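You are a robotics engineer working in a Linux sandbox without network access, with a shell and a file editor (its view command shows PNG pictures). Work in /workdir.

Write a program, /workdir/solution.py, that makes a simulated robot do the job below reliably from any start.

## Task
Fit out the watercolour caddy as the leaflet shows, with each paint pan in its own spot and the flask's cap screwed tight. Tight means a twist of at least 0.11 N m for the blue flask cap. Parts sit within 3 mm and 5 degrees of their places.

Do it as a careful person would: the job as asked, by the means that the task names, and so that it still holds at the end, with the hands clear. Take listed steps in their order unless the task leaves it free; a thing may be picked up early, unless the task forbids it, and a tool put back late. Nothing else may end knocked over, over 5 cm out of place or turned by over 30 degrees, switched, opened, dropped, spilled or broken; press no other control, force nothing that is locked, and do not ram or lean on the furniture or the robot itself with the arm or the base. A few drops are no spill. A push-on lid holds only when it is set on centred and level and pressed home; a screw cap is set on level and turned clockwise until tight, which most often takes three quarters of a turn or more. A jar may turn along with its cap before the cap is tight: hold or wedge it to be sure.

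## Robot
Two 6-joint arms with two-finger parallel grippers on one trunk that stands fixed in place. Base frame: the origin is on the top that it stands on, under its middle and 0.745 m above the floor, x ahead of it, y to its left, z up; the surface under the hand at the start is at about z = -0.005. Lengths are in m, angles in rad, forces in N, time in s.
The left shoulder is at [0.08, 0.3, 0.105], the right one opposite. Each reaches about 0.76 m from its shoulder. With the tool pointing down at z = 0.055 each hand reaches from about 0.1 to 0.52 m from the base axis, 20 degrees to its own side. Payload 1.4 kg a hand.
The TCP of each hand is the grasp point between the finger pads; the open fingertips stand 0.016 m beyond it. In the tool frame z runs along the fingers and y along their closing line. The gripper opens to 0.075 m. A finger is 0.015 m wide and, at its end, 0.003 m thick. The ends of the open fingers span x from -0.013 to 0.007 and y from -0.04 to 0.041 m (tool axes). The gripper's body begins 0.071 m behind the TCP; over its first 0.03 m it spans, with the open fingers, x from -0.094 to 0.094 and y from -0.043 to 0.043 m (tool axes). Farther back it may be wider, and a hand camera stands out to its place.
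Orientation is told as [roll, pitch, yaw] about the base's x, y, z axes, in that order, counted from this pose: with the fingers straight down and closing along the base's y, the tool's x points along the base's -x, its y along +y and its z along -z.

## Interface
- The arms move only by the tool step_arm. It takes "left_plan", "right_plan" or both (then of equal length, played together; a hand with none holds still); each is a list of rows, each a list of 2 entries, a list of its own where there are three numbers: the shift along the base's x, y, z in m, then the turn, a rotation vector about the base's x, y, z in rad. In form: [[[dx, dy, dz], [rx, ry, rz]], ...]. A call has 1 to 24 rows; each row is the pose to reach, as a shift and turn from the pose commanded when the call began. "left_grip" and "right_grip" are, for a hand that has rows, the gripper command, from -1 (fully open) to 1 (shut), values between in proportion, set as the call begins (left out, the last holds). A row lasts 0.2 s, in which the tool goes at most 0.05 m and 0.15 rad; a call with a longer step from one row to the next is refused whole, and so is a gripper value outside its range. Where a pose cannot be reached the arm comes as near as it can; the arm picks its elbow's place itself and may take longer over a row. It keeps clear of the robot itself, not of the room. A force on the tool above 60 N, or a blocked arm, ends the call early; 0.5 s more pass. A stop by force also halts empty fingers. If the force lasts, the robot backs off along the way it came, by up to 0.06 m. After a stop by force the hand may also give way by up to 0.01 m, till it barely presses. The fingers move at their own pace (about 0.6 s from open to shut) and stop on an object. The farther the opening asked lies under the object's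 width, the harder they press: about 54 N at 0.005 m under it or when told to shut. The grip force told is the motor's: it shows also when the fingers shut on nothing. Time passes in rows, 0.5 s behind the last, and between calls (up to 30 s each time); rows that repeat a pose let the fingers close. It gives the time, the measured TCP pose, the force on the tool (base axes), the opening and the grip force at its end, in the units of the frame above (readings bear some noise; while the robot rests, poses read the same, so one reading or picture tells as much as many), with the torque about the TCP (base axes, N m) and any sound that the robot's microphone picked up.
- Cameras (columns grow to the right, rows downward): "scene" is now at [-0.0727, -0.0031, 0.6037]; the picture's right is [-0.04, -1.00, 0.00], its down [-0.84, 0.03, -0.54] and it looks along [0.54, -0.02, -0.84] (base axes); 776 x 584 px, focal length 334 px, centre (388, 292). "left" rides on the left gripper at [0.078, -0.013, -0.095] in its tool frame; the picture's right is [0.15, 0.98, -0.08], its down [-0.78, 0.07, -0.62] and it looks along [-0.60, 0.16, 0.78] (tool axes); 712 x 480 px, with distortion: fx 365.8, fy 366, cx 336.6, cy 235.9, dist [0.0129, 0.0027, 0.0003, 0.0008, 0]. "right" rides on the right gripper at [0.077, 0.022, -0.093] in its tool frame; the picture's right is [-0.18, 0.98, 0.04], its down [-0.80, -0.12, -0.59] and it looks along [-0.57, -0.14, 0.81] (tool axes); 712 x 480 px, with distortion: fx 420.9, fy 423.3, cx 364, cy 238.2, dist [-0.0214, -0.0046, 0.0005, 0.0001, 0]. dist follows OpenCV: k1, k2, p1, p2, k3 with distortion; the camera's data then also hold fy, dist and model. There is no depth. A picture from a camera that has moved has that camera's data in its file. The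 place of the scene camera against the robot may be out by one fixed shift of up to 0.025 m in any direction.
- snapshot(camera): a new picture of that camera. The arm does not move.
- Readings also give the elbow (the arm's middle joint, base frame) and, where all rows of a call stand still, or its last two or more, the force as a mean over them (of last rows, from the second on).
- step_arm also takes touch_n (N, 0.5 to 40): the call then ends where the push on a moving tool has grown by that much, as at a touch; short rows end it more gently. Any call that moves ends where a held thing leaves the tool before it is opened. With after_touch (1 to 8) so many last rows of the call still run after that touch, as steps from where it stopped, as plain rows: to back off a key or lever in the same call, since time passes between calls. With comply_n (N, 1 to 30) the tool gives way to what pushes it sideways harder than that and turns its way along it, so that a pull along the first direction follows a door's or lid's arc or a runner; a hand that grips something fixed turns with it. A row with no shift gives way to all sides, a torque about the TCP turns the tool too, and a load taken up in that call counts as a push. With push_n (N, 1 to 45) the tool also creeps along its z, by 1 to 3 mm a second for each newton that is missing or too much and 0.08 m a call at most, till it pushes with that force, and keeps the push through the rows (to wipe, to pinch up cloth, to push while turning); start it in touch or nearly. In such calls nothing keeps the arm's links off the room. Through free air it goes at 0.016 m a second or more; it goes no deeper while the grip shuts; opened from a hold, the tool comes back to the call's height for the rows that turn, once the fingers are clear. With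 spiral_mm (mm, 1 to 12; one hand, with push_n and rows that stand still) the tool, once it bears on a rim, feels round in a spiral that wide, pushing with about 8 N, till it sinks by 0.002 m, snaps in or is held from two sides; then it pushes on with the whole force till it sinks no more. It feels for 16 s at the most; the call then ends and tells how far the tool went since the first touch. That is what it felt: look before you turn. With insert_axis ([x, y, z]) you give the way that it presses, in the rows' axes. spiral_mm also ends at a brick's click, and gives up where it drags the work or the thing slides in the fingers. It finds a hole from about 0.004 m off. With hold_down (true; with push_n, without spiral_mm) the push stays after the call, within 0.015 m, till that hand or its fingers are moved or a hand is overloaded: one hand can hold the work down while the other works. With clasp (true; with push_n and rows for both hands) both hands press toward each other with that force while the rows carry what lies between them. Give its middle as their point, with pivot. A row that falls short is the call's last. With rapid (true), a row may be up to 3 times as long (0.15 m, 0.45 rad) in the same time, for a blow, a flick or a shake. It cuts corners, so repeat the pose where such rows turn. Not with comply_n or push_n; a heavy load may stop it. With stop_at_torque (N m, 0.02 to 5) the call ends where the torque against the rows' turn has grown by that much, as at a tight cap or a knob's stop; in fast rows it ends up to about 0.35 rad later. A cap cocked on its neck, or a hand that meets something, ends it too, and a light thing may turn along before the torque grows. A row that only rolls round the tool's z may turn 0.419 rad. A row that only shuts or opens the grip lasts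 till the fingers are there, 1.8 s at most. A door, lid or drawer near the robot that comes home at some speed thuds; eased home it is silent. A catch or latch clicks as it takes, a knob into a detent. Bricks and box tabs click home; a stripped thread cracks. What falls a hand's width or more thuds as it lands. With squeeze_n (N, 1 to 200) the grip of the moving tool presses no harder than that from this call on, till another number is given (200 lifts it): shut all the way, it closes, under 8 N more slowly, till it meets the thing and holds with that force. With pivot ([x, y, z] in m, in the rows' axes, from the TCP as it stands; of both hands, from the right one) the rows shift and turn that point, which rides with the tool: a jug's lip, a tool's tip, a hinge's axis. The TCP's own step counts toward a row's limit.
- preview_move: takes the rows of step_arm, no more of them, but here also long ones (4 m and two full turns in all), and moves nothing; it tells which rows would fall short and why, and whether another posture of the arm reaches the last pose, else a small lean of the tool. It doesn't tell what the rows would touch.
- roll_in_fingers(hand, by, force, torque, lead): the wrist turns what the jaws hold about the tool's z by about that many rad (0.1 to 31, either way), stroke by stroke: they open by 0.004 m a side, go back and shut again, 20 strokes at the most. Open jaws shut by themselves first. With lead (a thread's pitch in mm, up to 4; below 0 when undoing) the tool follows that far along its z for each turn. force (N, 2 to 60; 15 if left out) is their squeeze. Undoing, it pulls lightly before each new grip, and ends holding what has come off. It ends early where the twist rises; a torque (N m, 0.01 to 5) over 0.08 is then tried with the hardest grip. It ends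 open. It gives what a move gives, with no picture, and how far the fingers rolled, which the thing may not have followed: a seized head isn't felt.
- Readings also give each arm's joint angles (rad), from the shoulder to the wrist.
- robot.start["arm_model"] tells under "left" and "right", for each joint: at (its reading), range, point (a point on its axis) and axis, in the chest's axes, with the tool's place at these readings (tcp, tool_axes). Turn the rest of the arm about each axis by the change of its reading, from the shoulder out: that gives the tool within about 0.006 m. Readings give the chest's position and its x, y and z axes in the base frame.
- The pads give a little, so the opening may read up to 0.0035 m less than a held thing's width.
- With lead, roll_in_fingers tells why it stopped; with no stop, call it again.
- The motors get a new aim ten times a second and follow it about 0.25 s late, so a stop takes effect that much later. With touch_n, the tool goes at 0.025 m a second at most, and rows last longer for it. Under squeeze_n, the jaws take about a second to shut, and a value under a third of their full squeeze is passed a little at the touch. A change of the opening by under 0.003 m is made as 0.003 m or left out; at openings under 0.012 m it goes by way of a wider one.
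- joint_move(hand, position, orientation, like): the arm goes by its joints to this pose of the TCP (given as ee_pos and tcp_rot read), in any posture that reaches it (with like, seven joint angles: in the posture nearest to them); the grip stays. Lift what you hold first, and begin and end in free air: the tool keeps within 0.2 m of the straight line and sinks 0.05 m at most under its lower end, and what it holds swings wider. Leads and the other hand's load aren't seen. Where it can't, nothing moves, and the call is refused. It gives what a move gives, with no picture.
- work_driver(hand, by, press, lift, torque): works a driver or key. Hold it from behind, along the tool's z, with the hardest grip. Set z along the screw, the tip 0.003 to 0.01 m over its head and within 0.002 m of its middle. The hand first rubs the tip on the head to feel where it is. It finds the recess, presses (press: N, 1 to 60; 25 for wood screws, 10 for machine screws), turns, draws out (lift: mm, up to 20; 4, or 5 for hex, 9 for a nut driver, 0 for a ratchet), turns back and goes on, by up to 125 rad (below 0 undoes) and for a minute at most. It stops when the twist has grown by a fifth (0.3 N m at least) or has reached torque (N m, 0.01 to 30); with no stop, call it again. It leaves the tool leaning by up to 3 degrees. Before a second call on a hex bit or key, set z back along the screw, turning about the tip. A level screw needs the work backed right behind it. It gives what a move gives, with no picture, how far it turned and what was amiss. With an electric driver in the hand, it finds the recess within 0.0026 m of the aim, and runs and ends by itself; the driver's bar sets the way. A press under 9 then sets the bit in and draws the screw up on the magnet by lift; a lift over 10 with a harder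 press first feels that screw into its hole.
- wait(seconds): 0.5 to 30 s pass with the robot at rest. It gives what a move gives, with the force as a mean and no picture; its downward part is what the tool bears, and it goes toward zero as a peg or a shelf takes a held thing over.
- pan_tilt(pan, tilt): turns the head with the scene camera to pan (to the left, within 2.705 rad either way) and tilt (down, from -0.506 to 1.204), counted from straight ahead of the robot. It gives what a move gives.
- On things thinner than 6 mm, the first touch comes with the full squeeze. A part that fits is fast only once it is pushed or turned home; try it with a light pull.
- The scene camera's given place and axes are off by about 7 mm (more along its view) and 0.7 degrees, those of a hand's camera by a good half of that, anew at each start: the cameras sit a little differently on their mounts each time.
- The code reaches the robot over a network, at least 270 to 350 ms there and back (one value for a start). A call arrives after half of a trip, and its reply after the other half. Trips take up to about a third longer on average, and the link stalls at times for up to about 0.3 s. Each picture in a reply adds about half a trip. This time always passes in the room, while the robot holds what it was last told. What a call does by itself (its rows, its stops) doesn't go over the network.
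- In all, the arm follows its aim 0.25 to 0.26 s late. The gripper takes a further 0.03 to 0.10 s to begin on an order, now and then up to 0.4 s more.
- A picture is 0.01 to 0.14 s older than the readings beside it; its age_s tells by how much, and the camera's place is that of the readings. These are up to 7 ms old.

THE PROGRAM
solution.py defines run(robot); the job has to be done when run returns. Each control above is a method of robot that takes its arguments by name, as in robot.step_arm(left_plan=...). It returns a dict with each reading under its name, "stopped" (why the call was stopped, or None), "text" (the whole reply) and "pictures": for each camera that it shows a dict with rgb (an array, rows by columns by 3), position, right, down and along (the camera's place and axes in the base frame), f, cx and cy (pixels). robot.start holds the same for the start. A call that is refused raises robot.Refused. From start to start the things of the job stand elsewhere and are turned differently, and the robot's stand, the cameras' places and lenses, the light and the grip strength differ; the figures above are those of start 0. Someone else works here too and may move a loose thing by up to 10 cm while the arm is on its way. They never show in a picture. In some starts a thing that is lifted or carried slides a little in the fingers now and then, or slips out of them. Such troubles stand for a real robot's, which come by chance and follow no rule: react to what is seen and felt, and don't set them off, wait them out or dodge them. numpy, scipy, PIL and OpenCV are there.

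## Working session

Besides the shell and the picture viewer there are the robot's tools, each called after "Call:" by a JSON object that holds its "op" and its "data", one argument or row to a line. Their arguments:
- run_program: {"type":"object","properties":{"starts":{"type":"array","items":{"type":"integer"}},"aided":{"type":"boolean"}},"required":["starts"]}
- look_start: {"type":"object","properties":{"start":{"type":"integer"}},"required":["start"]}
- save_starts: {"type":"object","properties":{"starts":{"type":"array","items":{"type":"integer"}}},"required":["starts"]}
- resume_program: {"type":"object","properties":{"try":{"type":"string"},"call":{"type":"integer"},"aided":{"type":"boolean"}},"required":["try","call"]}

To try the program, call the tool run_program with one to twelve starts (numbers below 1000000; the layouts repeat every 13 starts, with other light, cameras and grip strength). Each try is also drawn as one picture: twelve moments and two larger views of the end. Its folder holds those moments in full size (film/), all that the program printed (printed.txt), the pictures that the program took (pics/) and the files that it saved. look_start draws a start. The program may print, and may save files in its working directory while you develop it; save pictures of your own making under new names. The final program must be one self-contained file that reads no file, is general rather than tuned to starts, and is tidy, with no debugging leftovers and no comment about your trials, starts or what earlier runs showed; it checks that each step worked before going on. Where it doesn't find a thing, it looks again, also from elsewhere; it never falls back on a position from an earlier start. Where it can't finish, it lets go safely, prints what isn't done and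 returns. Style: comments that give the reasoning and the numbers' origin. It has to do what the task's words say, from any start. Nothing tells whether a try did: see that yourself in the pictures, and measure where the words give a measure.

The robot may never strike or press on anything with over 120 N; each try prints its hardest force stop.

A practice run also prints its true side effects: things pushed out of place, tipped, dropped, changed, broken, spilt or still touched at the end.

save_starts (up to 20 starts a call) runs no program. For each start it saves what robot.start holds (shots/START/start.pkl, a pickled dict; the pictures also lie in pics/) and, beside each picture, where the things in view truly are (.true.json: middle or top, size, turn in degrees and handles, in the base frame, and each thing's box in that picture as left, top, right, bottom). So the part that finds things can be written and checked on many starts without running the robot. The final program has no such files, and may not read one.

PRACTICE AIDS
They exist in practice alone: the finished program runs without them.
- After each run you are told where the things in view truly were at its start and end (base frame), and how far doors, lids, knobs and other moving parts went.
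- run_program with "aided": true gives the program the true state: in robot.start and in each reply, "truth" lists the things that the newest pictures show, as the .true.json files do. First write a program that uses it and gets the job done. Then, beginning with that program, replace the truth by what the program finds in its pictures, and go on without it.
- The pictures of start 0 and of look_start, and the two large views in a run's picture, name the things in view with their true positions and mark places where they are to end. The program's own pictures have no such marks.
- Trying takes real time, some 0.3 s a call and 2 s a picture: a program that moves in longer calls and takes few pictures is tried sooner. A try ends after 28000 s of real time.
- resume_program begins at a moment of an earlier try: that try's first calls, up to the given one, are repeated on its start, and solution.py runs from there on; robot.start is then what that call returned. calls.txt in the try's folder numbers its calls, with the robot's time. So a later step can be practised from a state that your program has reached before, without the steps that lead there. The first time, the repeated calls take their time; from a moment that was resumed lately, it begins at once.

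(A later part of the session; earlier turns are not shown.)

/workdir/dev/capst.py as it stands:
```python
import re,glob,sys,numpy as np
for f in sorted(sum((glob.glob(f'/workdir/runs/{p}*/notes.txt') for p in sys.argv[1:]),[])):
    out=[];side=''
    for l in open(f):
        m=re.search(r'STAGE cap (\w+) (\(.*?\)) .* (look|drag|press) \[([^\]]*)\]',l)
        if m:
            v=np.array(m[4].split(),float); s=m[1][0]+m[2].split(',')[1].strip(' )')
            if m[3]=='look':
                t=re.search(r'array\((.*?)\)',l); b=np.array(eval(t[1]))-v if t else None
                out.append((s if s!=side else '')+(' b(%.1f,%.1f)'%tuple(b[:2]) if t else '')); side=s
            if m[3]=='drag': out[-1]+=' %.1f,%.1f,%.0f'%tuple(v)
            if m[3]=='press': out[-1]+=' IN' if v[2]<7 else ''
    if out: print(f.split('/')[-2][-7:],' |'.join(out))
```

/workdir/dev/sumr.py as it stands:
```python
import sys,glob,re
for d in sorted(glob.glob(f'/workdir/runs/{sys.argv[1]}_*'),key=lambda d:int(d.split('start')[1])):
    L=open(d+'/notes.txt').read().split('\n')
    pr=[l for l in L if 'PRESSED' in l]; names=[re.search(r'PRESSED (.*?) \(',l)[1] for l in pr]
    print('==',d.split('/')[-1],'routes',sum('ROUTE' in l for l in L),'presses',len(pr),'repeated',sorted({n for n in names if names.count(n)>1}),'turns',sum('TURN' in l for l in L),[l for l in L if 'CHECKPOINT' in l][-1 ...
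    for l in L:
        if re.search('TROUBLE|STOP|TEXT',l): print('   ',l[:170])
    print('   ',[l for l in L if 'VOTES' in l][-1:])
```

```bash
cd /workdir && python3 dev/sumr.py 047 | head -40; python3 dev/capst.py 047 | head -20; for s in 99 101 102 104; do grep TURN runs/047_start$s/notes.txt | tail -3; done
```

```text
== 047_start99 routes 29 presses 21 repeated ['cap'] turns 34 ['[893] CHECKPOINT brush cpu 103 t 1888']
    [145] TROUBLE the rack is not where it was
    ['[910] VOTES [7. 6. 5. 6. 7. 7. 7. 3. 7. 4. 5. 2. 7. 7. 6. 7. 7.]']
== 047_start100 routes 31 presses 20 repeated [] turns 26 ['[1012] CHECKPOINT brush cpu 181 t 2147']
    [967] TROUBLE the brush is not where it was
    ['[1027] VOTES [5. 5. 2. 7. 6. 4. 6. 6. 5. 5. 7. 6. 5. 6. 6. 3. 5.]']
== 047_start101 routes 31 presses 20 repeated [] turns 29 ['[904] CHECKPOINT brush cpu 108 t 1892']
    [383] TEXT stopped in row 5 (right hand): the held thing left the tool; the commanded pose is now the measured one
    [383] STOP right stopped in row 5 (right hand): the held thing left the tool; the commanded pose is now the measured one
    [383] TROUBLE the right arm was stopped: stopped in row 5 (right hand): the held thing left the tool; the commanded pose is now the measured one
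    [466] TEXT stopped in row 4 (left hand): the held thing left the tool; the commanded pose is now the measured one
    [466] STOP left stopped in row 4 (left hand): the held thing left the tool; the commanded pose is now the measured one
    [466] TROUBLE the left arm was stopped: stopped in row 4 (left hand): the held thing left the tool; the commanded pose is now the measured one
    ['[922] VOTES [6. 6. 3. 7. 6. 6. 3. 6. 5. 7. 6. 3. 5. 7. 6. 7. 6.]']
== 047_start102 routes 27 presses 20 repeated [] turns 31 ['[842] CHECKPOINT brush cpu 99 t 1691']
    ['[860] VOTES [4. 7. 6. 7. 3. 5. 7. 7. 7. 7. 6. 7. 7. 7. 4. 6. 7.]']
== 047_start103 routes 26 presses 21 repeated ['cap'] turns 38 ['[840] CHECKPOINT brush cpu 95 t 1762']
    ['[858] VOTES [6. 7. 6. 1. 2. 5. 7. 7. 7. 8. 6. 7. 8. 7. 6. 7. 7.]']
== 047_start104 routes 27 presses 24 repeated ['cap', 'cup', 'teal pan'] turns 31 ['[902] CHECKPOINT brush cpu 105 t 1830']
    ['[921] VOTES [7. 5. 5. 7. 5. 6. 7. 5. 3. 5. 5. 6. 4. 5. 6. 4. 7.]']
tart100 l0 b(0.6,0.9) -0.1,-0.4,8 IN
tart101 l0 b(0.2,-0.5) 0.0,0.2,6 IN
tart102 r0 b(0.3,0.5) 1.0,1.1,11 IN
tart103 r0.25 2.3,0.0,11 | 1.3,0.1,11 IN
tart104 r0.25 2.6,0.8,11 | 1.4,1.9,11 | -0.0,0.6,6 IN
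start99 r0 1.7,0.3,9 | -0.1,-0.2,2 IN
[752] TURN 14 [-0.01  0.02  0.02]
[753] TURN 14 [0.02 0.07 0.1 ]
[754] TURN 19 [0.04 0.02 0.34]
[748] TURN 14 [ 0.   -0.07  0.05]
[749] TURN 14 [-0.05 -0.05  0.03]
[757] TURN 14 [0.13 0.07 0.31]
[708] TURN 14 [ 0.04 -0.01  0.01]
[709] TURN 14 [ 0.01 -0.02  0.04]
[710] TURN 14 [-0.02 -0.01  0.31]
[735] TURN 14 [-0.03 -0.04  0.  ]
[736] TURN 14 [-0.01 -0.05  0.11]
[745] TURN 19 [0.01 0.02 0.43]
```

```bash
cd /workdir && cat src/d_parts.py
```

```text
# ---------------------------------------------------------------- the hand (mm, tool axes)
# Measured on the fingers' outlines in the hand cameras' pictures; `out` is the distance outward
# from a finger's inner face.

def finger_edges(opening):
    edges = []
    for side in (1, -1):
        at = lambda x, out, z: np.array([x, side * (opening / MM / 2 + out), z])
        inward = -side * Y
        edges += [edge(at(6.8, 3.2, 14), at(7.0, 7.1, -8.4), X, X, inward),
                  edge(at(7.0, 8.5, -13.4), at(7.1, 18.3, -37.1), X, X, inward),
                  edge(at(6.8, 1.0, 16), at(6.8, 1.9, 16), X, X, -Z, step=0.45),
                  edge(at(4.2, 0, 16), at(-3.8, 0, 16), inward, inward, -Z, step=2),
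                  edge(at(-8.6, 0.1, 13.4), at(-49.7, 2.1, -35), inward, inward, -inward, step=5)]
    return scaled(np.vstack(edges), MM)


def finger_section(side, opening, z, count=2):
    """Points round a finger at height z of the tool."""
    heights = (-55, -40, -11, 16)
    xs = np.linspace(np.interp(z, heights, (-66, -54, -29.4, -6.4)), 7, count)
    outs = np.interp(z, heights, (2, 2, 1, 0)), np.interp(z, heights, (24, 19.5, 7.6, 2.9))
    return np.array([(x, side * (opening / MM / 2 + out), z) for x in xs for out in outs]) * MM


def hide_hand(view, tool, opening):
    for side in (1, -1):
        for heights in ((16, -11), (-11, -40, -55)):
            view.hide(view.project(carry(tool, np.vstack([finger_section(side, opening, z) for z in heights]))), 4)
    rail = np.array([(x, y, z) for x in (-90, 22) for y in (-65, 65) for z in (-55, -80)]) * MM
    view.hide(view.project(carry(tool, rail)), 4)


@lru_cache(64)
def hand_points(opening):
    """Points on the fingers, on their rail and rear carriage, and under the gripper's body and camera."""
    fingers = [finger_section(side, opening, z, 4 + (16 - z) // 7)
               for side in (1, -1) for z in range(16, -50, -5)]
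    rail = grid(np.linspace(-66, 22, 7), np.linspace(-60, 60, 9), [-55])
    carriage = grid((-96, -86, -76), np.linspace(-60, 60, 13), [-49])
    body = grid(np.linspace(-94, 100, 12), np.linspace(-43, 43, 6), [-71])
    return np.vstack(fingers + [rail * MM, carriage * MM, body * MM])


# ---------------------------------------------------------------- the things (mm at size 1)
# Measured by fitting edges in pictures from many sides. At one start all things are larger or
# smaller by the same factor. A thing's origin is the middle of its foot. The caddy's x points away
# from the robot, its y to the left.

DECK = 20  # height of the caddy's top face
# Middle, size and depth of the caddy's pockets.
POCKETS = {'far rack': ((72.1, 44.9), (41.2, 161.3), 6), 'near rack': ((15.05, 44.9), (41.2, 161.3), 6),
           'dish': ((-45.95, 84.9), (41.3, 77.4), 6), 'eraser': ((-45.9, -5.2), (27.2, 41.0), 6),
           'flask': ((66.0, -95.3), (35.0, 35.0), 12), 'cup': ((-18.0, -95.25), None, 10)}
POCKET_EDGES = {name: rim((*centre, DECK), size, 5) if size else ring((*centre, DECK), 22.57, 'hollow')
                for name, (centre, size, _) in POCKETS.items()}
DECK_EDGES = np.vstack([edge(a, b, Z, Z, step=6) for a, b, _ in sides((0, 0, DECK), (210, 280), 2)])
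CADDY_EDGES = np.vstack([DECK_EDGES, *POCKET_EDGES.values()])
# Middle and box of the caddy's body, its two brass cradles and the brush's two end stops.
CADDY_SOLIDS = [((0, 0), (210, 280, DECK)), ((-91, 50), (20, 8, DECK + 13)), ((-91, -30), (20, 8, DECK + 13)),
                ((-91, 94), (20, 3, DECK + 14)), ((-91, -94), (20, 3, DECK + 14))]
CELL_PITCH, CELL_DEPTH = 26.04, 6.0
BRUSH_PROFILE = [(-90, 0.6), (-80, 4.2), (-70, 5.8), (-63, 5.4), (-40, 5.9), (64, 5.7), (90, 2.7)]

# What the leaflet shows: the pans of each rack from left to right, and the order of the steps.
PANS = {'far rack': ('yellow', 'orange', 'red', 'pink', 'purple', 'blue'),
        'near rack': ('teal', 'green', 'beige', 'brown', 'grey', 'black')}
STEPS = [*PANS, *(f'{colour} pan' for row in PANS.values() for colour in row),
         'flask', 'cap', 'eraser', 'dish', 'cup', 'brush']
# Where each part's foot belongs in the caddy. All lie along its axes, the brush's hairs to the right.
SEATS = {name: np.array([*centre, DECK - depth]) for name, (centre, _, depth) in POCKETS.items()}
SEATS.update({f'{colour} pan': SEATS[rack] + (0, (2.5 - cell) * CELL_PITCH, 16 - CELL_DEPTH)
              for rack, row in PANS.items() for cell, colour in enumerate(row)})
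SEATS.update(cap=SEATS['flask'] + 51.3 * Z, brush=np.array([-91, 0, DECK + 4.0]))


def part_edges(name):
    """A part's edge model, and the height of those of its edges that it is searched by."""
    if name == 'rack':
        cells = [rim((0, (cell - 2.5) * CELL_PITCH, 15.5), (33, 21.8), 4) for cell in range(6)]
        return np.vstack([block((39.6, 160), 15.5, 4)] + cells), 15.5
    if name == 'pan':
        # The paint stands 1 mm proud. Beside it, the shell's upper edge shows only on the outline.
        near = [edge(a, b, out, out, -out, step=2.7) for a, b, out in sides(14.5 * Z, (29.4, 18.4), 1)]
        far = [edge(a, b, Z, out, rounded=True, step=2.7) for a, b, out in sides(15.6 * Z, (29.1, 18.1), 1)]
        return np.vstack([block((31.8, 20.85), 14.5, 2.7, True)] + near + far), 15
    if name == 'eraser':
        return block((24.3, 39), 17.4, 2.7), 17.4
    if name == 'dish':
        return np.vstack([block((40, 76), 17.4, 2.7)] + [ring((0, y, 17.3), 15.5, 'hollow') for y in (-18, 18)]), 17.4
    if name == 'cap':
        return np.vstack([ring(16.4 * Z, 12.6, 'top'), ring(NOWHERE, 12.9, 'foot'),
                          mantle([(2, 12.75), (14, 12.75)])]), 16.4
    if name == 'cup':
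        # Its shiny wall mirrors the board and hardly shows against it, so it has few samples.
        return np.vstack([ring(37.7 * Z, 21.9, 'top', 40), ring(37.7 * Z, 18.8, 'hollow', 48),
                          ring(NOWHERE, 21, 'foot', 16), mantle([(8, 21.9), (35, 21.9)], step=4.5)]), 37.7
    if name == 'flask':
        # Its shoulder is rounded, so the near edges show farther inward than the far ones.
        corners = [mantle([(14, 2.5), (48, 2.5)], turn(Z * first) @ (14.1, 14.1, 0), first, np.pi / 2, 4)
                   for first in np.arange(4) * np.pi / 2]
        far = [edge(a, b, Z, out, rounded=True, step=2.2) for a, b, out in sides(50.1 * Z, (32.5, 32.5), 2.5)]
        near = [edge(a, b, out, out, -Z, step=2.2) for a, b, out in sides(50.1 * Z, (31, 31), 2.5)]
        foot = [edge(a, b, out, out, step=5) for a, b, out in sides(NOWHERE, (32, 32), 2.5)]
        neck = [ring(63.9 * Z, 4.9, 'top', 20), mantle([(57, 5.95), (62, 5.95)], step=2)]
        return np.vstack(corners + far + near + foot + neck), 50.1
    bands = [ring(height * Z, radius, 'foot', 20) for height, radius in BRUSH_PROFILE if height in (-63, -40, 90)]
    return moved(np.vstack([mantle(BRUSH_PROFILE)] + bands), frame(6 * Z, turn(-X * np.pi / 2))), 6


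class Kind:
    """A sort of part, in metres at this start's size."""

    # Box, degrees after which it looks the same (0 if round), depth of its seat, and height of
    # the fingertips over its foot: they must stay above the seat's rim.
    TABLE = {'rack': ((40, 160, 16), 180, 6, 10), 'pan': ((32, 21, 15.5), 180, CELL_DEPTH, 10),
             'flask': ((34, 34, 51), 90, 12, 20), 'cap': ((26, 26, 17), 0, 12.6, 5.0),
             'eraser': ((26, 40, 18), 180, 6, 11), 'dish': ((40, 76, 18), 180, 6, 11),
             'cup': ((44, 44, 38), 0, 10, 16), 'brush': ((12, 180, 12), 360, 0, 0.5)}

    def __init__(self, name, unit):
        box, period, depth, tips = self.TABLE[name]
        self.name, self.unit, self.count = name, unit, sum(step.split()[-1] == name for step in STEPS)
        self.box, self.period, self.depth, self.tips = np.array(box) * unit, period * DEG, depth * unit, tips * unit
        edges, level = part_edges(name)
        flat = (np.abs(edges[:, 2] - level) < 0.9) & (np.abs(edges[:, 5]) < 0.1)
        self.edges, self.outline, self.level = scaled(edges, unit), scaled(edges[flat], unit), level * unit
        self.seated_edges = self.edges if name in ('cap', 'brush') else self.edges[edges[:, 2] > depth + 1]
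        # The brush has 2.5 mm of play to either end stop, and these stand 10 mm over its seat.
        self.play, self.fence = (2.5, 10) if name == 'brush' else (0, 0)
        # It is too thin for a picture to tell its height and slope, so these stay as expected.
        self.steady = trust((99, 99, 0.3), (0.3, 0.3, 99)) * (name == 'brush')
        # The flask's rounded, glinting edges match a seventh less well than other parts' and wander more.
        self.allowance, self.wander = (1.15, 1.5) if name == 'flask' else (1, 0.4 * self.play)
        # Shifts along its length after which it looks much the same.
        self.repeats = np.arange(-2, 3) * unit * {'rack': CELL_PITCH, 'brush': 12}[name] if box[1] > 100 else ()

    def solids(self, pose):
        neck = [Solid(pose, np.array([13, 13, 64]) * self.unit, True)] if self.name == 'flask' else []
        return [Solid(pose, self.box, not self.period)] + neck

    def twins(self, pose):
        """All poses in which the part looks as it does in this one."""
        return [pose @ upright(NOWHERE, yaw) for yaw in np.arange(0, 6.28, self.period or 15 * DEG)]

    def sole(self):
        """Points spread over its foot."""
        points = grid(*(np.linspace(-side / 2, side / 2, int(side / 0.008) + 2) for side in self.box[:2]), [0])
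        return points if self.period else points[np.linalg.norm(points, axis=1) < 0.55 * self.box[0]]
```

```bash
cd /workdir && cat src/a_geom.py src/b_edges.py src/c_view.py | grep -v '#dbg$'
```

```text
"""Fit out the watercolour caddy as its leaflet shows.

Everything is located by fitting edge models to pictures. First each arm looks at the caddy from
ten sides, which tells its joints' errors and the size of things. Then the hand cameras search the
board. Each part is taken after a close look, measured in the fingers together with its seat, led
in by touch and checked by eye; what only the other arm can set goes by way of a free place on the
board. After any mishap the hand is emptied, the part is searched for and the step is tried again.
"""
from collections import namedtuple
from contextlib import suppress
from copy import copy
from functools import lru_cache
from itertools import count, cycle, islice, product

import cv2
import numpy as np
from scipy.optimize import least_squares, linear_sum_assignment

MM = 0.001
DEG = np.pi / 180
X, Y, Z = np.eye(3)


class Trouble(Exception):
    """A step did not go as planned; the message says how."""


# ---------------------------------------------------------------- poses (4 x 4 matrices)

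def turn(vector):
    return cv2.Rodrigues(np.asarray(vector, float))[0]


def frame(position=(0, 0, 0), rotation=None):
    pose = np.eye(4)
    pose[:3, 3] = position
    if rotation is not None:
        pose[:3, :3] = rotation
    return pose


def upright(position, yaw=0.0):
    return frame(position, turn(Z * yaw))


def inverse(pose):
    return frame(-pose[:3, :3].T @ pose[:3, 3], pose[:3, :3].T)


def carry(pose, points):
    return np.asarray(points) @ pose[:3, :3].T + pose[:3, 3]


def twist(six):
    return frame(six[:3], turn(six[3:]))


def untwist(pose):
    return np.concatenate([pose[:3, 3], cv2.Rodrigues(pose[:3, :3])[0].ravel()])


def difference(a, b):
    """Shift and turn, in the outer frame's axes, that take pose a to pose b."""
    return untwist(frame(b[:3, 3] - a[:3, 3], b[:3, :3] @ a[:3, :3].T))


def nudged(pose, shift=(0, 0, 0), rotation=(0, 0, 0)):
    """The pose shifted, and turned about its own origin, in the outer frame's axes."""
    return frame(pose[:3, 3] + shift, turn(rotation) @ pose[:3, :3])


def blend(a, b, part):
    step = difference(a, b) * part
    return nudged(a, step[:3], step[3:])


def yaw_of(pose):
    return np.arctan2(pose[1, 0] - pose[0, 1], pose[0, 0] + pose[1, 1])


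def wrapped(angle, period=2 * np.pi):
    return (angle + period / 2) % period - period / 2


def from_axes(position, axes):
    """Pose from rounded axes, made orthogonal again."""
    u, _, vt = np.linalg.svd(np.array(axes, float).T)
    return frame(position, u @ vt)


def trust(shift_mm, turn_deg):
    """Information matrix of a pose known to these standard deviations (one, or one per axis)."""
    return np.diag(np.r_[np.ones(3) * shift_mm * MM, np.ones(3) * turn_deg * DEG] ** -2.0)


def grid(*axes):
    return np.stack(np.meshgrid(*axes, indexing='ij'), -1).reshape(-1, len(axes))


class Solid:
    """A box or cylinder that stands on its pose's origin."""

    def __init__(self, pose, size, round_=False):
        self.pose, self.size, self.radius = pose, size, size[0] / 2 * round_

    def top(self):
        return self.pose[2, 3] + self.size[2]

    def distance(self, points):
        """How far the points are from it, below zero inside. What lies under it counts as inside."""
        local = (points - self.pose[:3, 3]) @ self.pose[:3, :3]
        beyond = np.abs(local[:, :2]) - self.size[:2] / 2 + self.radius
        beside = np.linalg.norm(beyond.clip(0), axis=1) + beyond.max(1).clip(None, 0) - self.radius
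        return np.maximum(beside, local[:, 2] - self.size[2])

    def hides(self, eye, points):
        origin = (eye - self.pose[:3, 3]) @ self.pose[:3, :3]
        rays = (points - eye) @ self.pose[:3, :3] + 1e-12
        a, b = (self.size * (-0.5, -0.5, 0) - origin) / rays, (self.size * (0.5, 0.5, 1) - origin) / rays
        enter, leave = np.minimum(a, b).max(1), np.maximum(a, b).min(1)
        return (enter < leave) & (enter < 0.995) & (leave > 0)


def clearance(points, solids):
    return min((solid.distance(points).min() for solid in solids), default=np.inf)
# ---------------------------------------------------------------- edge models
# A model is a table of samples along a thing's edges. Columns: point, tangent, the normals of
# the two faces that meet there, the direction of the darker side (zero if it may be either), and
# a flag for rounded surfaces, whose samples show only where they lie on the outline.

NOWHERE = np.zeros(3)


def edge(a, b, face1, face2, dark=NOWHERE, rounded=False, step=3.0):
    a, b = np.array(a, float), np.array(b, float)
    length = np.linalg.norm(b - a)
    count = max(1, round(length / step))
    points = a + (np.arange(count)[:, None] + 0.5) / count * (b - a)
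    return np.c_[points, np.tile(np.r_[(b - a) / length, face1, face2, dark, rounded], (count, 1))]


def sides(centre, size, inset=0.0):
    """The four sides of a level rectangle: start, end and outward normal."""
    for out, along in ((X, Y), (-X, Y), (Y, X), (-Y, X)):
        middle = np.array(centre, float) + out * np.r_[size, 0] / 2
        half = along * (np.r_[size, 0] / 2 - inset)
        yield middle - half, middle + half, out


def rim(centre, size, step=3.0):
    """Rim of a rectangular hollow, or of a dark patch: it is darker inside than outside."""
    return np.vstack([edge(a, b, Z, Z, -out, step=step) for a, b, out in sides(centre, size, 1.0)])


def block(size, height, step=3.0, rounded=False):
    edges = []
    for a, b, out in sides((0, 0, 0), size, 1.0):
        edges += [edge(a + Z * height, b + Z * height, Z, out, rounded=rounded, step=step),
                  edge(a, b, out, out, step=step)]
    for sx in (-1, 1):
        for sy in (-1, 1):
            foot = np.array([sx * size[0] / 2, sy * size[1] / 2, 0])
            edges.append(edge(foot + Z, foot + Z * (height - 1), X * sx, Y * sy, step=step))
    return np.vstack(edges)


def ring(centre, radius, kind, count=32):
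    """A level circle: the 'top' or 'foot' edge of a cylinder, or the rim of a 'hollow'."""
    angles = (np.arange(count) + 0.5) * 2 * np.pi / count
    out = np.c_[np.cos(angles), np.sin(angles), np.zeros(count)]
    up = np.tile(Z, (count, 1))
    faces = {'top': (up, out, 0 * out), 'foot': (out, out, 0 * out), 'hollow': (up, up, -out)}[kind]
    return np.c_[(out * radius + centre, np.cross(Z, out)) + faces + (np.zeros(count),)]


def mantle(profile, centre=NOWHERE, first=0.0, span=2 * np.pi, step=3.0):
    """A surface turned about the vertical, from (height, radius) pairs, in facets of 10 degrees."""
    facet = 10 * DEG
    out = lambda angle: np.array([np.cos(angle), np.sin(angle), 0])
    edges = []
    for (z0, r0), (z1, r1) in zip(profile, profile[1:]):
        slope = Z * (r0 - r1) / (z1 - z0)
        for angle in np.arange(first + facet / 2, first + span, facet):
            edges.append(edge(centre + out(angle) * r0 + Z * z0, centre + out(angle) * r1 + Z * z1,
                              out(angle - facet / 2) + slope, out(angle + facet / 2) + slope,
                              rounded=True, step=step))
    return np.vstack(edges)


def moved(edges, pose):
    result = edges.copy()
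    result[:, :15] = (edges[:, :15].reshape(-1, 3) @ pose[:3, :3].T).reshape(-1, 15)
    result[:, :3] += pose[:3, 3]
    return result


def scaled(edges, factor):
    return np.c_[edges[:, :3] * factor, edges[:, 3:]]
# ---------------------------------------------------------------- pictures

def orientation_field(image, valid, blur):
    """Edge direction as a doubled angle, of length near 1 on any clear edge, whatever its contrast.

    Clutter of mixed directions averages out in it. 0.03 per pixel in log colour is about three
    times the cameras' grain.
    """
    log = np.log(cv2.GaussianBlur(image, (0, 0), 0.7) + 25)
    gx, gy = cv2.Sobel(log, -1, 1, 0, scale=0.125), cv2.Sobel(log, -1, 0, 1, scale=0.125)
    xx, yy, xy = (cv2.transform(product, np.ones((1, 3))) for product in (gx * gx, gy * gy, gx * gy))
    weight = valid / (xx + yy + np.float32(0.03 ** 2))
    return cv2.GaussianBlur(cv2.merge([(xx - yy) * weight, 2 * xy * weight]), (0, 0), blur)


def doubled(normals):
    return np.stack([normals[..., 0] ** 2 - normals[..., 1] ** 2, 2 * normals[..., 0] * normals[..., 1]], -1)


class View:
    """One picture. `pose` is the camera's place in the world, as well as it is known."""

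    def __init__(self, picture):
        self.image = cv2.GaussianBlur(np.asarray(picture['rgb'], np.float32), (0, 0), 0.6)
        self.focal = np.array([picture['f'], picture.get('fy', picture['f'])], float)
        self.centre = np.array([picture['cx'], picture['cy']], float)
        self.dist = np.array(picture.get('dist', np.zeros(5)), float)
        self.pose = from_axes(picture['position'], [picture['right'], picture['down'], picture['along']])
        self.valid = np.zeros(self.image.shape[:2], np.uint8)
        self.valid[4:-4, 4:-4] = 1

    def pixels(self, points):
        """Pixels of points given in the camera's frame."""
        depth = np.maximum(points[..., 2], 1e-3)
        x, y = np.clip(points[..., 0] / depth, -3, 3), np.clip(points[..., 1] / depth, -3, 3)
        k1, k2, p1, p2, k3 = self.dist
        r2 = np.minimum(x * x + y * y, 2.0)
        gain = 1 + r2 * (k1 + r2 * (k2 + r2 * k3))
        return np.stack([x * gain + 2 * p1 * x * y + p2 * (r2 + 2 * x * x),
                         y * gain + p1 * (r2 + 2 * y * y) + 2 * p2 * x * y], -1) * self.focal + self.centre

    def project(self, points):
        return self.pixels(carry(inverse(self.pose), points))

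    def shows(self, pixels):
        height, width = self.valid.shape
        index = np.rint(pixels).astype(int)
        return self.valid[index[..., 1].clip(0, height - 1), index[..., 0].clip(0, width - 1)] > 0

    def colours(self, pixels):
        grid = np.asarray(pixels, np.float32)
        found = cv2.remap(self.image, grid.reshape(-1, grid.shape[-2], 2), None, cv2.INTER_LINEAR,
                          borderMode=cv2.BORDER_REPLICATE)
        return found.reshape(grid.shape[:-1] + (3,))

    def hide(self, pixels, margin):
        """Leave the convex hull of these pixels out of all measuring."""
        hull = cv2.convexHull(np.rint(pixels).astype(np.int32))
        cv2.fillConvexPoly(self.valid, hull, 0)
        if margin:
            cv2.polylines(self.valid, [hull], True, 0, 2 * margin)


class Trace:
    """The samples of an edge model that show in a view, with their pixels and normals."""

    def __init__(self, view, edges, pose, blockers=()):
        seen = moved(edges, inverse(view.pose) @ pose)
        points = seen[:, :3]
        front1, front2 = (seen[:, 6:9] * points).sum(1) < 0, (seen[:, 9:12] * points).sum(1) < 0
        facing = np.where(seen[:, 15] > 0, front1 != front2, front1 | front2)
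        self.possible = max(1, facing.sum())
        keep = np.flatnonzero(facing & (points[:, 2] > 0.02) & view.shows(view.pixels(points)))
        for solid in blockers:
            keep = keep[~solid.hides(view.pose[:3, 3], carry(pose, edges[keep, :3]))]
        seen, points = seen[keep], points[keep]
        self.index, self.points, self.pixels = keep, edges[keep, :3], view.pixels(points)
        tangent = view.pixels(points + 1e-4 * seen[:, 3:6]) - self.pixels
        self.tangent = tangent / (np.linalg.norm(tangent, axis=1, keepdims=True) + 1e-12)
        self.normal = self.tangent[:, ::-1] * [-1, 1]
        self.signed = np.abs(seen[:, 12:15]).sum(1) > 0
        darkward = view.pixels(points + 1e-4 * seen[:, 12:15]) - self.pixels
        self.normal[(darkward * self.normal).sum(1) < 0] *= -1

    def snap(self, view, reach):
        """Offset (pixels) and contrast of the likeliest picture edge within reach of each sample."""
        across = np.arange(-int(np.ceil(reach)) - 2, int(np.ceil(reach)) + 3)
        along = np.array([-2.25, -0.75, 0.75, 2.25])
        grid = (self.pixels[:, None, None] + along[:, None, None] * self.tangent[:, None, None]
                + across[:, None] * self.normal[:, None, None])
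        profile = view.colours(grid).mean(1)
        slope = (profile[:, 2:] - profile[:, :-2]) / (profile.mean((1, 2), keepdims=True) + 25)
        response = np.where(self.signed[:, None], -slope.mean(2), np.sqrt((slope ** 2).mean(2)))
        before, here, after = response[:, :-2], response[:, 1:-1], response[:, 2:]
        merit = (((here >= before) & (here > after)) * np.sqrt(np.maximum(here, 0))
                 * np.exp(-(across[2:-2] / reach) ** 2))
        best = np.arange(len(merit)), merit.argmax(1)
        fine = 0.5 * (before - after)[best] / np.minimum((before - 2 * here + after)[best], -1e-9)
        found = merit[best] > 0
        return np.where(found, across[2:-2][best[1]] + fine, 0), np.where(found, here[best], 0)


class Fit:
    """The pose at which an edge model lies best on a view, starting from an expected pose.

    `prior` is the expected pose's information matrix, in the model's axes. The result holds the
    pose, the share of the visible samples that met an edge (`quality`), the share of the model
    that is visible (`seen`), and what the picture alone tells about the pose (`information`).
    """

    def __init__(self, view, edges, expected, prior, blockers=(), start=None, reaches=(6, 4, 2.5, 2)):
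        self.pose = expected if start is None else start
        self.quality, self.seen, self.count, self.information = 0.0, 0.0, 0, np.zeros((6, 6))
        to_camera = inverse(view.pose)
        for reach in reaches:
            self.trace = trace = Trace(view, edges, self.pose, blockers)
            self.count, self.seen = len(trace.index), len(trace.index) / trace.possible
            if self.count < 6:
                self.quality = 0.0
                return
            offset, contrast = trace.snap(view, reach)
            targets = trace.pixels + offset[:, None] * trace.normal
            # An edge of 4 % contrast, just above the grain, counts half.
            clear = contrast ** 2 / (contrast ** 2 + 0.04 ** 2)
            for _ in range(2):
                in_camera = to_camera @ self.pose
                points = carry(in_camera, trace.points)
                miss = ((targets - view.pixels(points)) * trace.normal).sum(1)
                gain = trace.normal * view.focal / points[:, 2:]
                push = np.c_[gain, -(gain * points[:, :2]).sum(1) / points[:, 2]] @ in_camera[:3, :3]
                jacobian = np.c_[push, np.cross(trace.points, push)]
                weighted = jacobian.T * (clear / (1 + (miss / (0.3 * reach)) ** 2))
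                self.information = weighted @ jacobian
                drift = untwist(inverse(expected) @ self.pose)
                step = np.linalg.solve(self.information + prior, weighted @ miss - prior @ drift)
                self.pose = self.pose @ twist(step)
            self.miss, self.clear = miss - jacobian @ step, clear
            self.quality = float((clear * (np.abs(self.miss) < 1.0)).mean())


def likeliest(view, edges, poses, blur, count=1):
    """Those of the given poses at which most of a model's edges lie along the picture's edges."""
    field = orientation_field(view.image, view.valid, blur)
    edges = edges[::len(edges) // 150 + 1]
    scores = []
    for batch in np.array_split(inverse(view.pose) @ poses, len(poses) // 500 + 1):
        rotations = batch[:, :3, :3].transpose(0, 2, 1)
        points = edges[:, :3] @ rotations + batch[:, None, :3, 3]
        pixels = view.pixels(points)
        tangent = view.pixels(points + 1e-3 * edges[:, 3:6] @ rotations) - pixels
        wanted = -doubled(tangent / (np.linalg.norm(tangent, axis=2, keepdims=True) + 1e-12))
        scores.append((cv2.remap(field, pixels.astype(np.float32), None, cv2.INTER_NEAREST) * wanted).sum((1, 2)))
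    return [poses[i] for i in np.argsort(-np.concatenate(scores))[:count]]


def offsets(shifts, turns):
    """All combinations of these shifts (mm) along and turns (degrees) about x, y and z, as poses."""
    return np.array([twist(step) for step in grid(*shifts, *turns) * np.repeat((MM, DEG), 3)])


def search(view, edges, expected, prior, blockers, around):
    """The best fit from the expected pose and from the likeliest of the offsets around it."""
    starts, visible = [expected], edges[Trace(view, edges, expected, blockers).index]
    if len(visible) > 5:
        starts += likeliest(view, visible, expected @ around, 1.5, 3)
    fits = [Fit(view, edges, expected, prior, blockers, start) for start in starts]
    # Another start has to do clearly better than the expected one.
    return max(fits, key=lambda fit: fit.quality + 0.04 * (fit is fits[0]))


class Plan:
    """A view resampled as a map of the level plane at a given height."""

    def __init__(self, view, centre, half, height, cell):
        self.cell, self.height = cell, height
        self.corner = np.asarray(centre)[:2] - half
        xs, ys = (np.arange(0, 2 * h, cell) for h in np.ones(2) * half)
        grid = np.stack(np.broadcast_arrays(self.corner[0] + xs, self.corner[1] + ys[:, None], height), -1)
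        pixels = view.project(grid)
        self.image, self.valid = view.colours(pixels), view.shows(pixels).astype(np.float32)
        self.field = cv2.split(orientation_field(self.image, self.valid, 1.0))

    def match(self, edges, yaws, count, apart, within=1.0):
        """The best places (score, x, y, yaw) for a model's level edges, `within` of the map's middle."""
        radius = int(np.abs(edges[:, :2]).max() * 1.42 / self.cell) + 2
        best, best_yaw = np.full(self.valid.shape, -1.0), np.zeros(self.valid.shape)
        for yaw in yaws:
            turned = moved(edges, upright(NOWHERE, yaw))
            column, row = np.rint(turned[:, :2] / self.cell).astype(int).T + radius
            score = 0
            for channel, wanted in zip(self.field, doubled(np.c_[-turned[:, 4], turned[:, 3]]).T):
                kernel = np.zeros((2 * radius + 1,) * 2, np.float32)
                np.add.at(kernel, (row, column), wanted / len(edges))
                score = score + cv2.filter2D(channel, -1, kernel, borderType=cv2.BORDER_CONSTANT)
            best_yaw[score > best] = yaw
            best = np.maximum(best, score)
        rows, columns = np.indices(best.shape)
        best[np.hypot(rows - best.shape[0] / 2, columns - best.shape[1] / 2) * self.cell > within] = -1
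        places = []
        for _ in range(count):
            row, column = np.unravel_index(best.argmax(), best.shape)
            places.append((best[row, column], *(self.corner + self.cell * np.array([column, row])),
                           best_yaw[row, column]))
            cv2.circle(best, (int(column), int(row)), int(apart / self.cell), -1.0, -1)
        return places
```

```bash
cd /workdir && cat src/e_arm.py src/f_calib.py | grep -v '#dbg$'
```

```text
# ---------------------------------------------------------------- one arm
# The world frame is nearly the base frame, but with z = 0 on the board and tied to the caddy as
# first seen. Each arm learns its own errors against that frame. Paths are lists of joint angles.

JOINTS = [0, 1, 3, 4, 5, 6]  # the third of the seven readings is a dummy
# A joint rests this far behind its command, the shoulder the more the farther it reaches (per m),
# and the link this much farther behind the motor. All were measured in small moves to and fro.
FRICTION = np.array([6.3, 2.0, 9.0, 10.0, 10.5, 7.5]) / 1000
FRICTION_BY_REACH = np.array([0, 33, 0, 0, 0, 0]) / 1000
BACKLASH = np.array([2.3, 0.6, 0.0, 1.4, 1.8, 1.0]) / 1000
# An arm's errors, typical value and spread: shift of the base (3), offsets of the joints (6),
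# their sag per metre of the hand's lever (6), and shift of the TCP on the hand (3).
TYPICAL_ERRORS = np.r_[np.zeros(9), 0, 0.015, 0.04, 0.1, 0.02, 0, np.zeros(3)]
ERROR_SPREAD = np.r_[[0.02] * 3, 0.03, 0.02, 0.025, [0.045] * 3, 1e-4, 0.015, 0.03, 0.03, 0.03, 1e-4, [0.0015] * 3]
HAND_CENTRE = np.array([-35, 0, -85]) * MM
HAND_CORNERS = np.vstack([grid([115], (-25, 0, 25), [-95]), grid((22, -17, -55, -94), (-65, 0, 65), [-55])]) * MM
FULL_OPENING = 75 * MM
TIP = 16 * MM  # from the TCP to the fingertips
DOWN = np.diag([-1.0, 1.0, -1.0])


def pointing(position, yaw, lean=0.0, side=0.0):
    """Tool pose with the fingers down, the camera facing along `yaw`, leant ahead and sideways."""
    return frame(position, turn(Z * yaw) @ turn(-Y * lean) @ turn(X * side) @ DOWN)


class Arm:
    def __init__(self, robot, side):
        self.robot, self.side = robot, side
        model, chest = robot.start['arm_model'][side], np.array(robot.start['chest position'])
        self.rest = np.array(model['at'])[JOINTS]
        # The margin to the joints' ends leaves room for the friction's lead.
        self.low, self.high = (np.array(model['range'])[JOINTS] + (0.03, -0.03)).T
        self.points, axes = np.array(model['point'])[JOINTS] + chest, np.array(model['axis'])[JOINTS]
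        self.axes = axes / np.linalg.norm(axes, axis=1, keepdims=True)
        self.rest_tool = from_axes(chest + model['tcp'], model['tool_axes'])
        self.screws = np.zeros((6, 4, 4))
        self.screws[:, :3, :3] = np.cross(np.eye(3), self.axes[:, None])
        self.screws[:, :3, 3] = np.cross(self.points, self.axes)
        self.errors = TYPICAL_ERRORS
        self.sample_view = View(robot.start['pictures'][side])
        self.mount = inverse(self.rest_tool) @ self.sample_view.pose
        hide_hand(self.sample_view, self.rest_tool, FULL_OPENING)
        self.sense = np.zeros(6)  # the way each joint last moved, from -1 to 1
        self.aim, self.aim_known = self.rest_tool, False  # the command that rows are counted from
        self.read(robot.start)

    def read(self, reply):
        self.motors = np.array(reply[self.side + '_joint angles'])[JOINTS]
        self.q = self.motors - BACKLASH * self.sense
        self.opening = reply[self.side + '_opening']
        self.force, self.moment = np.array(reply[self.side + '_wrist_force']), np.array(reply[self.side + '_moment'])

    def chain(self, q):
        """Tool pose and Jacobian as the robot itself reckons them."""
        angles = (q - self.rest)[:, None, None]
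        links = np.eye(4) + np.sin(angles) * self.screws + (1 - np.cos(angles)) * (self.screws @ self.screws)
        for i in range(1, 6):
            links[i] = links[i - 1] @ links[i]
        tool = links[5] @ self.rest_tool
        axes = np.einsum('ijk,ik->ij', links[:, :3, :3], self.axes)
        points = np.einsum('ijk,ik->ij', links[:, :3, :3], self.points) + links[:, :3, 3]
        return tool, np.vstack([np.cross(axes, tool[:3, 3] - points).T, axes.T])

    def true_chain(self, q):
        """Tool pose and Jacobian in the world, with the arm's errors taken into account."""
        shift, offsets, sags, tcp = np.split(self.errors, [3, 9, 15])
        tool, jacobian = self.chain(q + offsets)
        centre = tool[:3, :3] @ HAND_CENTRE
        sag = jacobian @ (-sags * (jacobian[2] + jacobian[3] * centre[1] - jacobian[4] * centre[0]))
        return nudged(tool, shift + sag[:3] + tool[:3, :3] @ tcp, sag[3:]), jacobian

    def tool(self, q=None):
        return self.true_chain(self.q if q is None else q)[0]

    def base(self):
        return (self.points[0] + self.errors[:3]) * (1, 1, 0)

    def bearing(self, position):
        offset = position - self.base()
        return np.arctan2(offset[1], offset[0])

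    def leeway(self, q):
        """How far a posture is from the joints' ends, or, at 0.1 m to the radian, from the arm's own foot.

        By preview_move, the robot keeps the hand 0.06 m from the foot's axis, and 0.08 m on its left.
        """
        corners = (carry(self.chain(q)[0], HAND_CORNERS) - self.points[0]).T
        room = np.hypot(corners[0], corners[1] - corners[1].clip(0, 0.02)).min() - 0.06
        return min((q - self.low).min(), (self.high - q).min(), room / 0.1)

    def solve(self, pose, near=None):
        """Joint angles for a tool pose, or None."""
        if near is None:
            bearing = self.bearing(carry(pose, HAND_CENTRE))
            roll, mirror = wrapped(yaw_of(pose @ frame(rotation=DOWN)) - bearing), self.axes[0, 2]
            near = (mirror * bearing, 0.4, 1.6, 1.1, np.pi / 2, -mirror * roll)
        q = np.array(near, float)
        for _ in range(15):
            tool, jacobian = self.true_chain(q)
            miss = difference(tool, pose)
            if np.abs(miss).max() < 3e-5:
                return q if self.leeway(q) > 0 else None
            step = np.linalg.solve(jacobian.T @ jacobian + 1e-6 * np.eye(6), jacobian.T @ miss)
            q += step * min(1, 0.5 / np.abs(step).max())
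        return None

    def raised(self, q, rise):
        """Joint angles with the TCP that much higher, the tool leaning as little as the reach needs."""
        pose = nudged(self.tool(q), Z * max(rise, 0))
        return least_squares(lambda angles: difference(self.tool(angles), pose) * (50, 50, 50, 1, 1, 1),
                             np.clip(q, self.low, self.high), bounds=(self.low, self.high), max_nfev=12).x

    def tucked(self, swing, height):
        """Joint angles swung inward by `swing`, with the fingers down, about 0.22 m out and at that height."""
        q = np.array([swing, 0.0, 2.0, 1.14, np.pi / 2, 0.0])
        return self.raised(q, height - self.tool(q)[2, 3])

    def through(self, poses):
        """Joint angles for a row of poses that begins near the present one."""
        path = [self.q]
        for pose in poses:
            path.append(self.solve(pose, path[-1]))
            if path[-1] is None:
                raise Trouble(f'the {self.side} arm cannot reach there')
        return path[1:]

    def rows(self, corners, stride):
        """Rows from the present angles through the corners, ending gently so that no joint overshoots."""
        corners = np.array([self.q] + list(corners))
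        lengths = [0.0]
        for a, b in zip(corners, corners[1:]):
            motion = self.chain((a + b) / 2)[1] @ (b - a)
            # A row may hold 0.05 m or 0.15 rad, hence the third.
            lengths.append(max(np.linalg.norm(motion[:3]), np.linalg.norm(motion[3:]) / 3, 1e-6))
        along = np.cumsum(lengths)
        marks = [0.0]
        while marks[-1] < along[-1]:
            left = along[-1] - marks[-1]
            step = min(stride, 0.012 + marks[-1], 0.002 + 0.6 * left)
            marks.append(min(marks[-1] + step, along[along > marks[-1]][0]))
        return np.array([np.interp(marks[1:], along, joint) for joint in corners.T]).T

    def lose_aim(self):
        self.aim, self.aim_known = self.chain(self.motors)[0], False

    def send(self, poses, opening=None, **options):
        if opening is not None:
            options[self.side + '_grip'] = float(np.clip(1 - 2 * opening / FULL_OPENING, -1, 1))
        plan = [difference(self.aim, pose).reshape(2, 3).tolist() for pose in poses]
        try:
            reply = self.robot.step_arm(**{self.side + '_plan': plan}, **options)
        except self.robot.Refused as reason:
            raise Trouble(f'a move of the {self.side} arm was refused: {reason}')
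        self.read(reply)
        self.aim = poses[-1]
        if reply['stopped'] or 'out of reach' in reply['text']:
            self.lose_aim()
        if reply['stopped'] or np.linalg.norm((self.chain(self.motors)[0] - poses[-1])[:3, 3]) > 30 * MM:
            raise Trouble(f"the {self.side} arm was stopped: {reply['stopped'] or 'it fell short'}")

    def relax(self, opening, **options):
        """Stop pushing on anything, and set the fingers."""
        self.send([self.chain(self.motors)[0]])
        self.send([self.aim], opening, **options)  # only a row that stands still waits for the fingers

    def play(self, rows, free=True, **options):
        """Play rows of joint angles, leading each joint by its friction while it moves.

        After a move through free air, what is left of the error corrects the command.
        """
        start, goal, lead, commands = self.q, rows[-1], np.zeros(6), []
        for before, q in zip([start, *rows], [*rows, goal]):
            self.sense, lead = np.clip((self.sense, lead) + (q - before) / 0.002, -1, 1)
            reach = np.linalg.norm((self.chain(q)[0][:3, 3] - self.points[0])[:2])
            commands.append(q + BACKLASH * self.sense + lead * (FRICTION + FRICTION_BY_REACH * reach))
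        poses = [self.aim]
        for command in commands + [goal + BACKLASH * self.sense]:
            last, pose = poses[-1], self.chain(command)[0]
            step = difference(last, pose)
            parts = int(max(np.linalg.norm(step[:3]) / 0.048, np.linalg.norm(step[3:]) / 0.145)) + 1
            poses += [blend(last, pose, (part + 1) / parts) for part in range(parts)]
        for chunk in np.array_split(poses[1:], (len(poses) + 22) // 24):
            self.send(chunk, **options)
        miss = self.q - goal
        if free:
            # A joint that was hardly driven may rest anywhere within its friction, which tells nothing.
            driven = (np.abs(lead) == 1) & (np.abs(goal - start) > 0.03)
            within = np.clip(miss, -0.02, 0.02)
            shift = self.chain(self.q)[1] @ (miss - within + driven * within * (0.25 if self.aim_known else 1.0))
            self.aim, self.aim_known = nudged(self.aim, shift[:3], shift[3:]), self.aim_known or driven.sum() > 3

    def move(self, corners, stride=0.04, **options):
        self.play(self.rows(corners, stride), **options)

    def settle(self, pose, **options):
        """Go to a nearby pose, and again if the joints' friction leaves more than their usual 1 mm."""
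        for _ in range(3):
            self.move(self.through([pose]), 0.02, **options)
            miss = difference(pose, self.tool())
            if np.linalg.norm(miss[:3] * (1, 1, 0.6)) < 1.2 * MM and np.linalg.norm(miss[3:]) < 0.8 * DEG:
                break

    def would_see(self, q, points):
        """Which of the points the camera would show past the open fingers."""
        in_camera = carry(inverse(self.tool(q) @ self.mount), points)
        return self.sample_view.shows(self.sample_view.pixels(in_camera)) & (in_camera[:, 2] > 0)

    def snapshot(self):
        view = View(self.robot.snapshot(camera=self.side)['pictures'][self.side])
        view.pose = self.tool() @ self.mount
        return view

    def look(self):
        view = self.snapshot()
        hide_hand(view, self.tool(), self.opening)
        return view
# ---------------------------------------------------------------- calibration

def spot_caddy(view, sizes):
    """The caddy's pose in a picture of the scene camera and which of the sizes it has, or None."""
    plan = Plan(view, (0.33, 0.0), np.array([0.33, 0.6]), DECK * MM, 3 * MM)
    places = [plan.match(scaled(CADDY_EDGES, size * MM), np.arange(-42, 43, 3) * DEG, 1, 0)[0] + (size,)
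              for size in sizes]
    _, x, y, yaw, size = max(places)
    fit = Fit(view, scaled(CADDY_EDGES, size * MM), upright((x, y, 0), yaw), trust((10, 10, 5), (0.7, 0.7, 3)),
              reaches=(3, 2, 2))
    return (upright(fit.pose[:3, 3] * (1, 1, 0), yaw_of(fit.pose)), size) if fit.quality > 0.3 else None


# Roll, lean, sideways lean, height and greatest reach of the calibration views. They differ enough
# for each joint's error to show by itself; the fingers stay above the tallest part.
STANCES = [(0.2, 0.5, 0.0, 0.15, 0.27), (0.7, 0.1, 0.2, 0.11, 0.42), (1.6, -0.2, 0.0, 0.12, 0.45),
           (1.5, 0.25, -0.25, 0.11, 0.32), (0.4, 0.3, -0.2, 0.11, 0.45), (0.0, 0.1, 0.2, 0.13, 0.36),
           (-0.5, 0.3, 0.2, 0.11, 0.27), (-0.9, 0.0, -0.2, 0.11, 0.42), (-1.6, -0.2, 0.0, 0.12, 0.45),
           (-1.5, 0.25, 0.25, 0.13, 0.34)]


def calibration_postures(arm, caddy):
    """For each stance, the joint angles from which most of the caddy shows."""
    marks = carry(caddy, CADDY_EDGES[::5, :3] * MM)
    postures = []
    for roll, lean, side, height, reach in STANCES:
        choices = []
        for radius, bearing in grid(np.arange(reach, 0.17, -0.03), arm.bearing(caddy[:3, 3]) + np.arange(-0.6, 0.61, 0.1)):
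            position = arm.base() + turn(Z * bearing) @ (radius, 0, height)
            q = arm.solve(pointing(position, bearing + roll, lean, side))
            if q is not None and -0.16 < carry(inverse(caddy), position)[0] < 0.09:
                choices.append((arm.would_see(q, marks).mean() + radius, q))
        if choices:
            postures.append(max(choices, key=lambda choice: choice[0])[1])
    return postures


def find_mount(arm, views):
    """Where the camera sits on the hand. In the mean of the views only the fingers stay sharp."""
    mean = copy(views[0])
    mean.image, mean.pose = sum(view.image for view in views) / len(views), arm.mount
    edges = finger_edges(arm.opening)
    # The mount is told to about 4 mm and 0.3 degrees.
    shifts = grid(np.arange(-12, 12.1), np.arange(-12, 12.1), np.arange(-12, 12.1, 3)) @ arm.mount[:3, :3].T
    start = likeliest(mean, edges, np.array([frame(shift * MM) for shift in shifts]), 2.0)[0]
    fit = Fit(mean, edges, np.eye(4), trust(5, 0.25), start=start, reaches=(6, 5, 4, 3, 2, 2))
    if fit.quality < 0.6:
        raise Trouble(f'the {arm.side} camera does not show the fingers')
    return inverse(fit.pose) @ arm.mount


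def find_caddy(view, edges, expected, blockers=()):
    """Fit the caddy in a hand's view that may be aimed wrongly by up to 10 degrees."""
    swings = grid(np.arange(-10, 10.1, 0.8), np.arange(-10, 10.1, 0.8), np.arange(-6, 6.1, 2)) * DEG
    in_camera = inverse(view.pose) @ expected
    poses = np.array([view.pose @ frame(rotation=turn(swing)) @ in_camera for swing in swings])
    fits = [Fit(view, edges, expected, trust(30, 6), blockers, start, (10, 8, 5, 3, 2, 2))
            for start in likeliest(view, edges, poses, 3.0, 4)]
    return max(fits, key=lambda fit: fit.quality * fit.count)


def fit_errors(sightings, caddy):
    """Set the arms' errors from sightings (arm, angles, fit, camera pose) of the caddy.

    Returns by what factor the caddy is larger than fitted (and so was farther away), and how many
    standard deviations each sighting is off.
    """
    arms = list(dict.fromkeys(sighting[0] for sighting in sightings))
    rows = []
    for arm, q, fit, camera in sightings:
        seen = inverse(camera) @ fit.pose
        # Beside the fit's own error, the arm's model leaves 0.6 mm and 0.2 degrees at the tool.
        in_tool = arm.mount @ seen
        spread = np.array([untwist(inverse(in_tool) @ twist(step) @ in_tool)
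                           for step in np.diag([0.6 * MM] * 3 + [0.2 * DEG] * 3)])
        covariance = spread.T @ spread + 2 * np.linalg.inv(fit.information + trust(30, 6))
        rows.append((arm, q, seen, np.linalg.inv(np.linalg.cholesky(covariance))))

    def misses(unknowns):
        for arm, own in zip(arms, unknowns[1:].reshape(len(arms), -1)):
            arm.errors = TYPICAL_ERRORS + own * ERROR_SPREAD
        growth = 1 + 0.05 * unknowns[0]
        return np.array([weight @ untwist(inverse(frame(seen[:3, 3] * growth, seen[:3, :3]))
                                          @ inverse(arm.tool(q) @ arm.mount) @ caddy)
                         for arm, q, seen, weight in rows])

    unknowns, trusted = np.zeros(1 + len(arms) * len(ERROR_SPREAD)), np.ones((len(rows), 1))
    for _ in range(3):
        unknowns = least_squares(lambda u: np.r_[(misses(u) * trusted).ravel(), u], unknowns, max_nfev=3).x
        wrong = np.sqrt((misses(unknowns) ** 2).mean(1, keepdims=True))
        trusted = 1 / (1 + (wrong / 3) ** 2)
    return 1 + 0.05 * unknowns[0], wrong.ravel()


def sight_caddy(arm, caddy, size):
    """Look at the caddy from all stances and return the good sightings.

    A first round finds it by a wide search wherever that is unmistakable; with the errors that
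    follow from those, the second round knows where to expect it in every picture.
    """
    arm.errors, views = TYPICAL_ERRORS, []
    for q in calibration_postures(arm, caddy):
        with suppress(Trouble):  # a picture from where the arm got to serves as well
            arm.move([q])
        views.append((arm.q, arm.snapshot()))
    arm.mount = find_mount(arm, [view for _, view in views])
    edges, growth = scaled(CADDY_EDGES, size * MM), 1.0
    for first_round in (True, False):
        sightings = []
        for q, view in views:
            view.pose = arm.tool(q) @ arm.mount
            hide_hand(view, arm.tool(q), arm.opening)
            expected = frame(view.pose[:3, 3] + (caddy[:3, 3] - view.pose[:3, 3]) / growth, caddy[:3, :3])
            fit = (find_caddy(view, edges, expected) if first_round
                   else Fit(view, edges, expected, trust(30, 6), reaches=(10, 8, 5, 3, 2, 2)))
            if fit.quality > 0.65 and fit.seen > 0.15:
                sightings.append((arm, q, fit, view.pose))
        if len(sightings) < (1 if first_round else 5):
            raise Trouble(f'the {arm.side} camera did not see the caddy well enough')
        growth = fit_errors(sightings, caddy)[0]
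    return sightings
```

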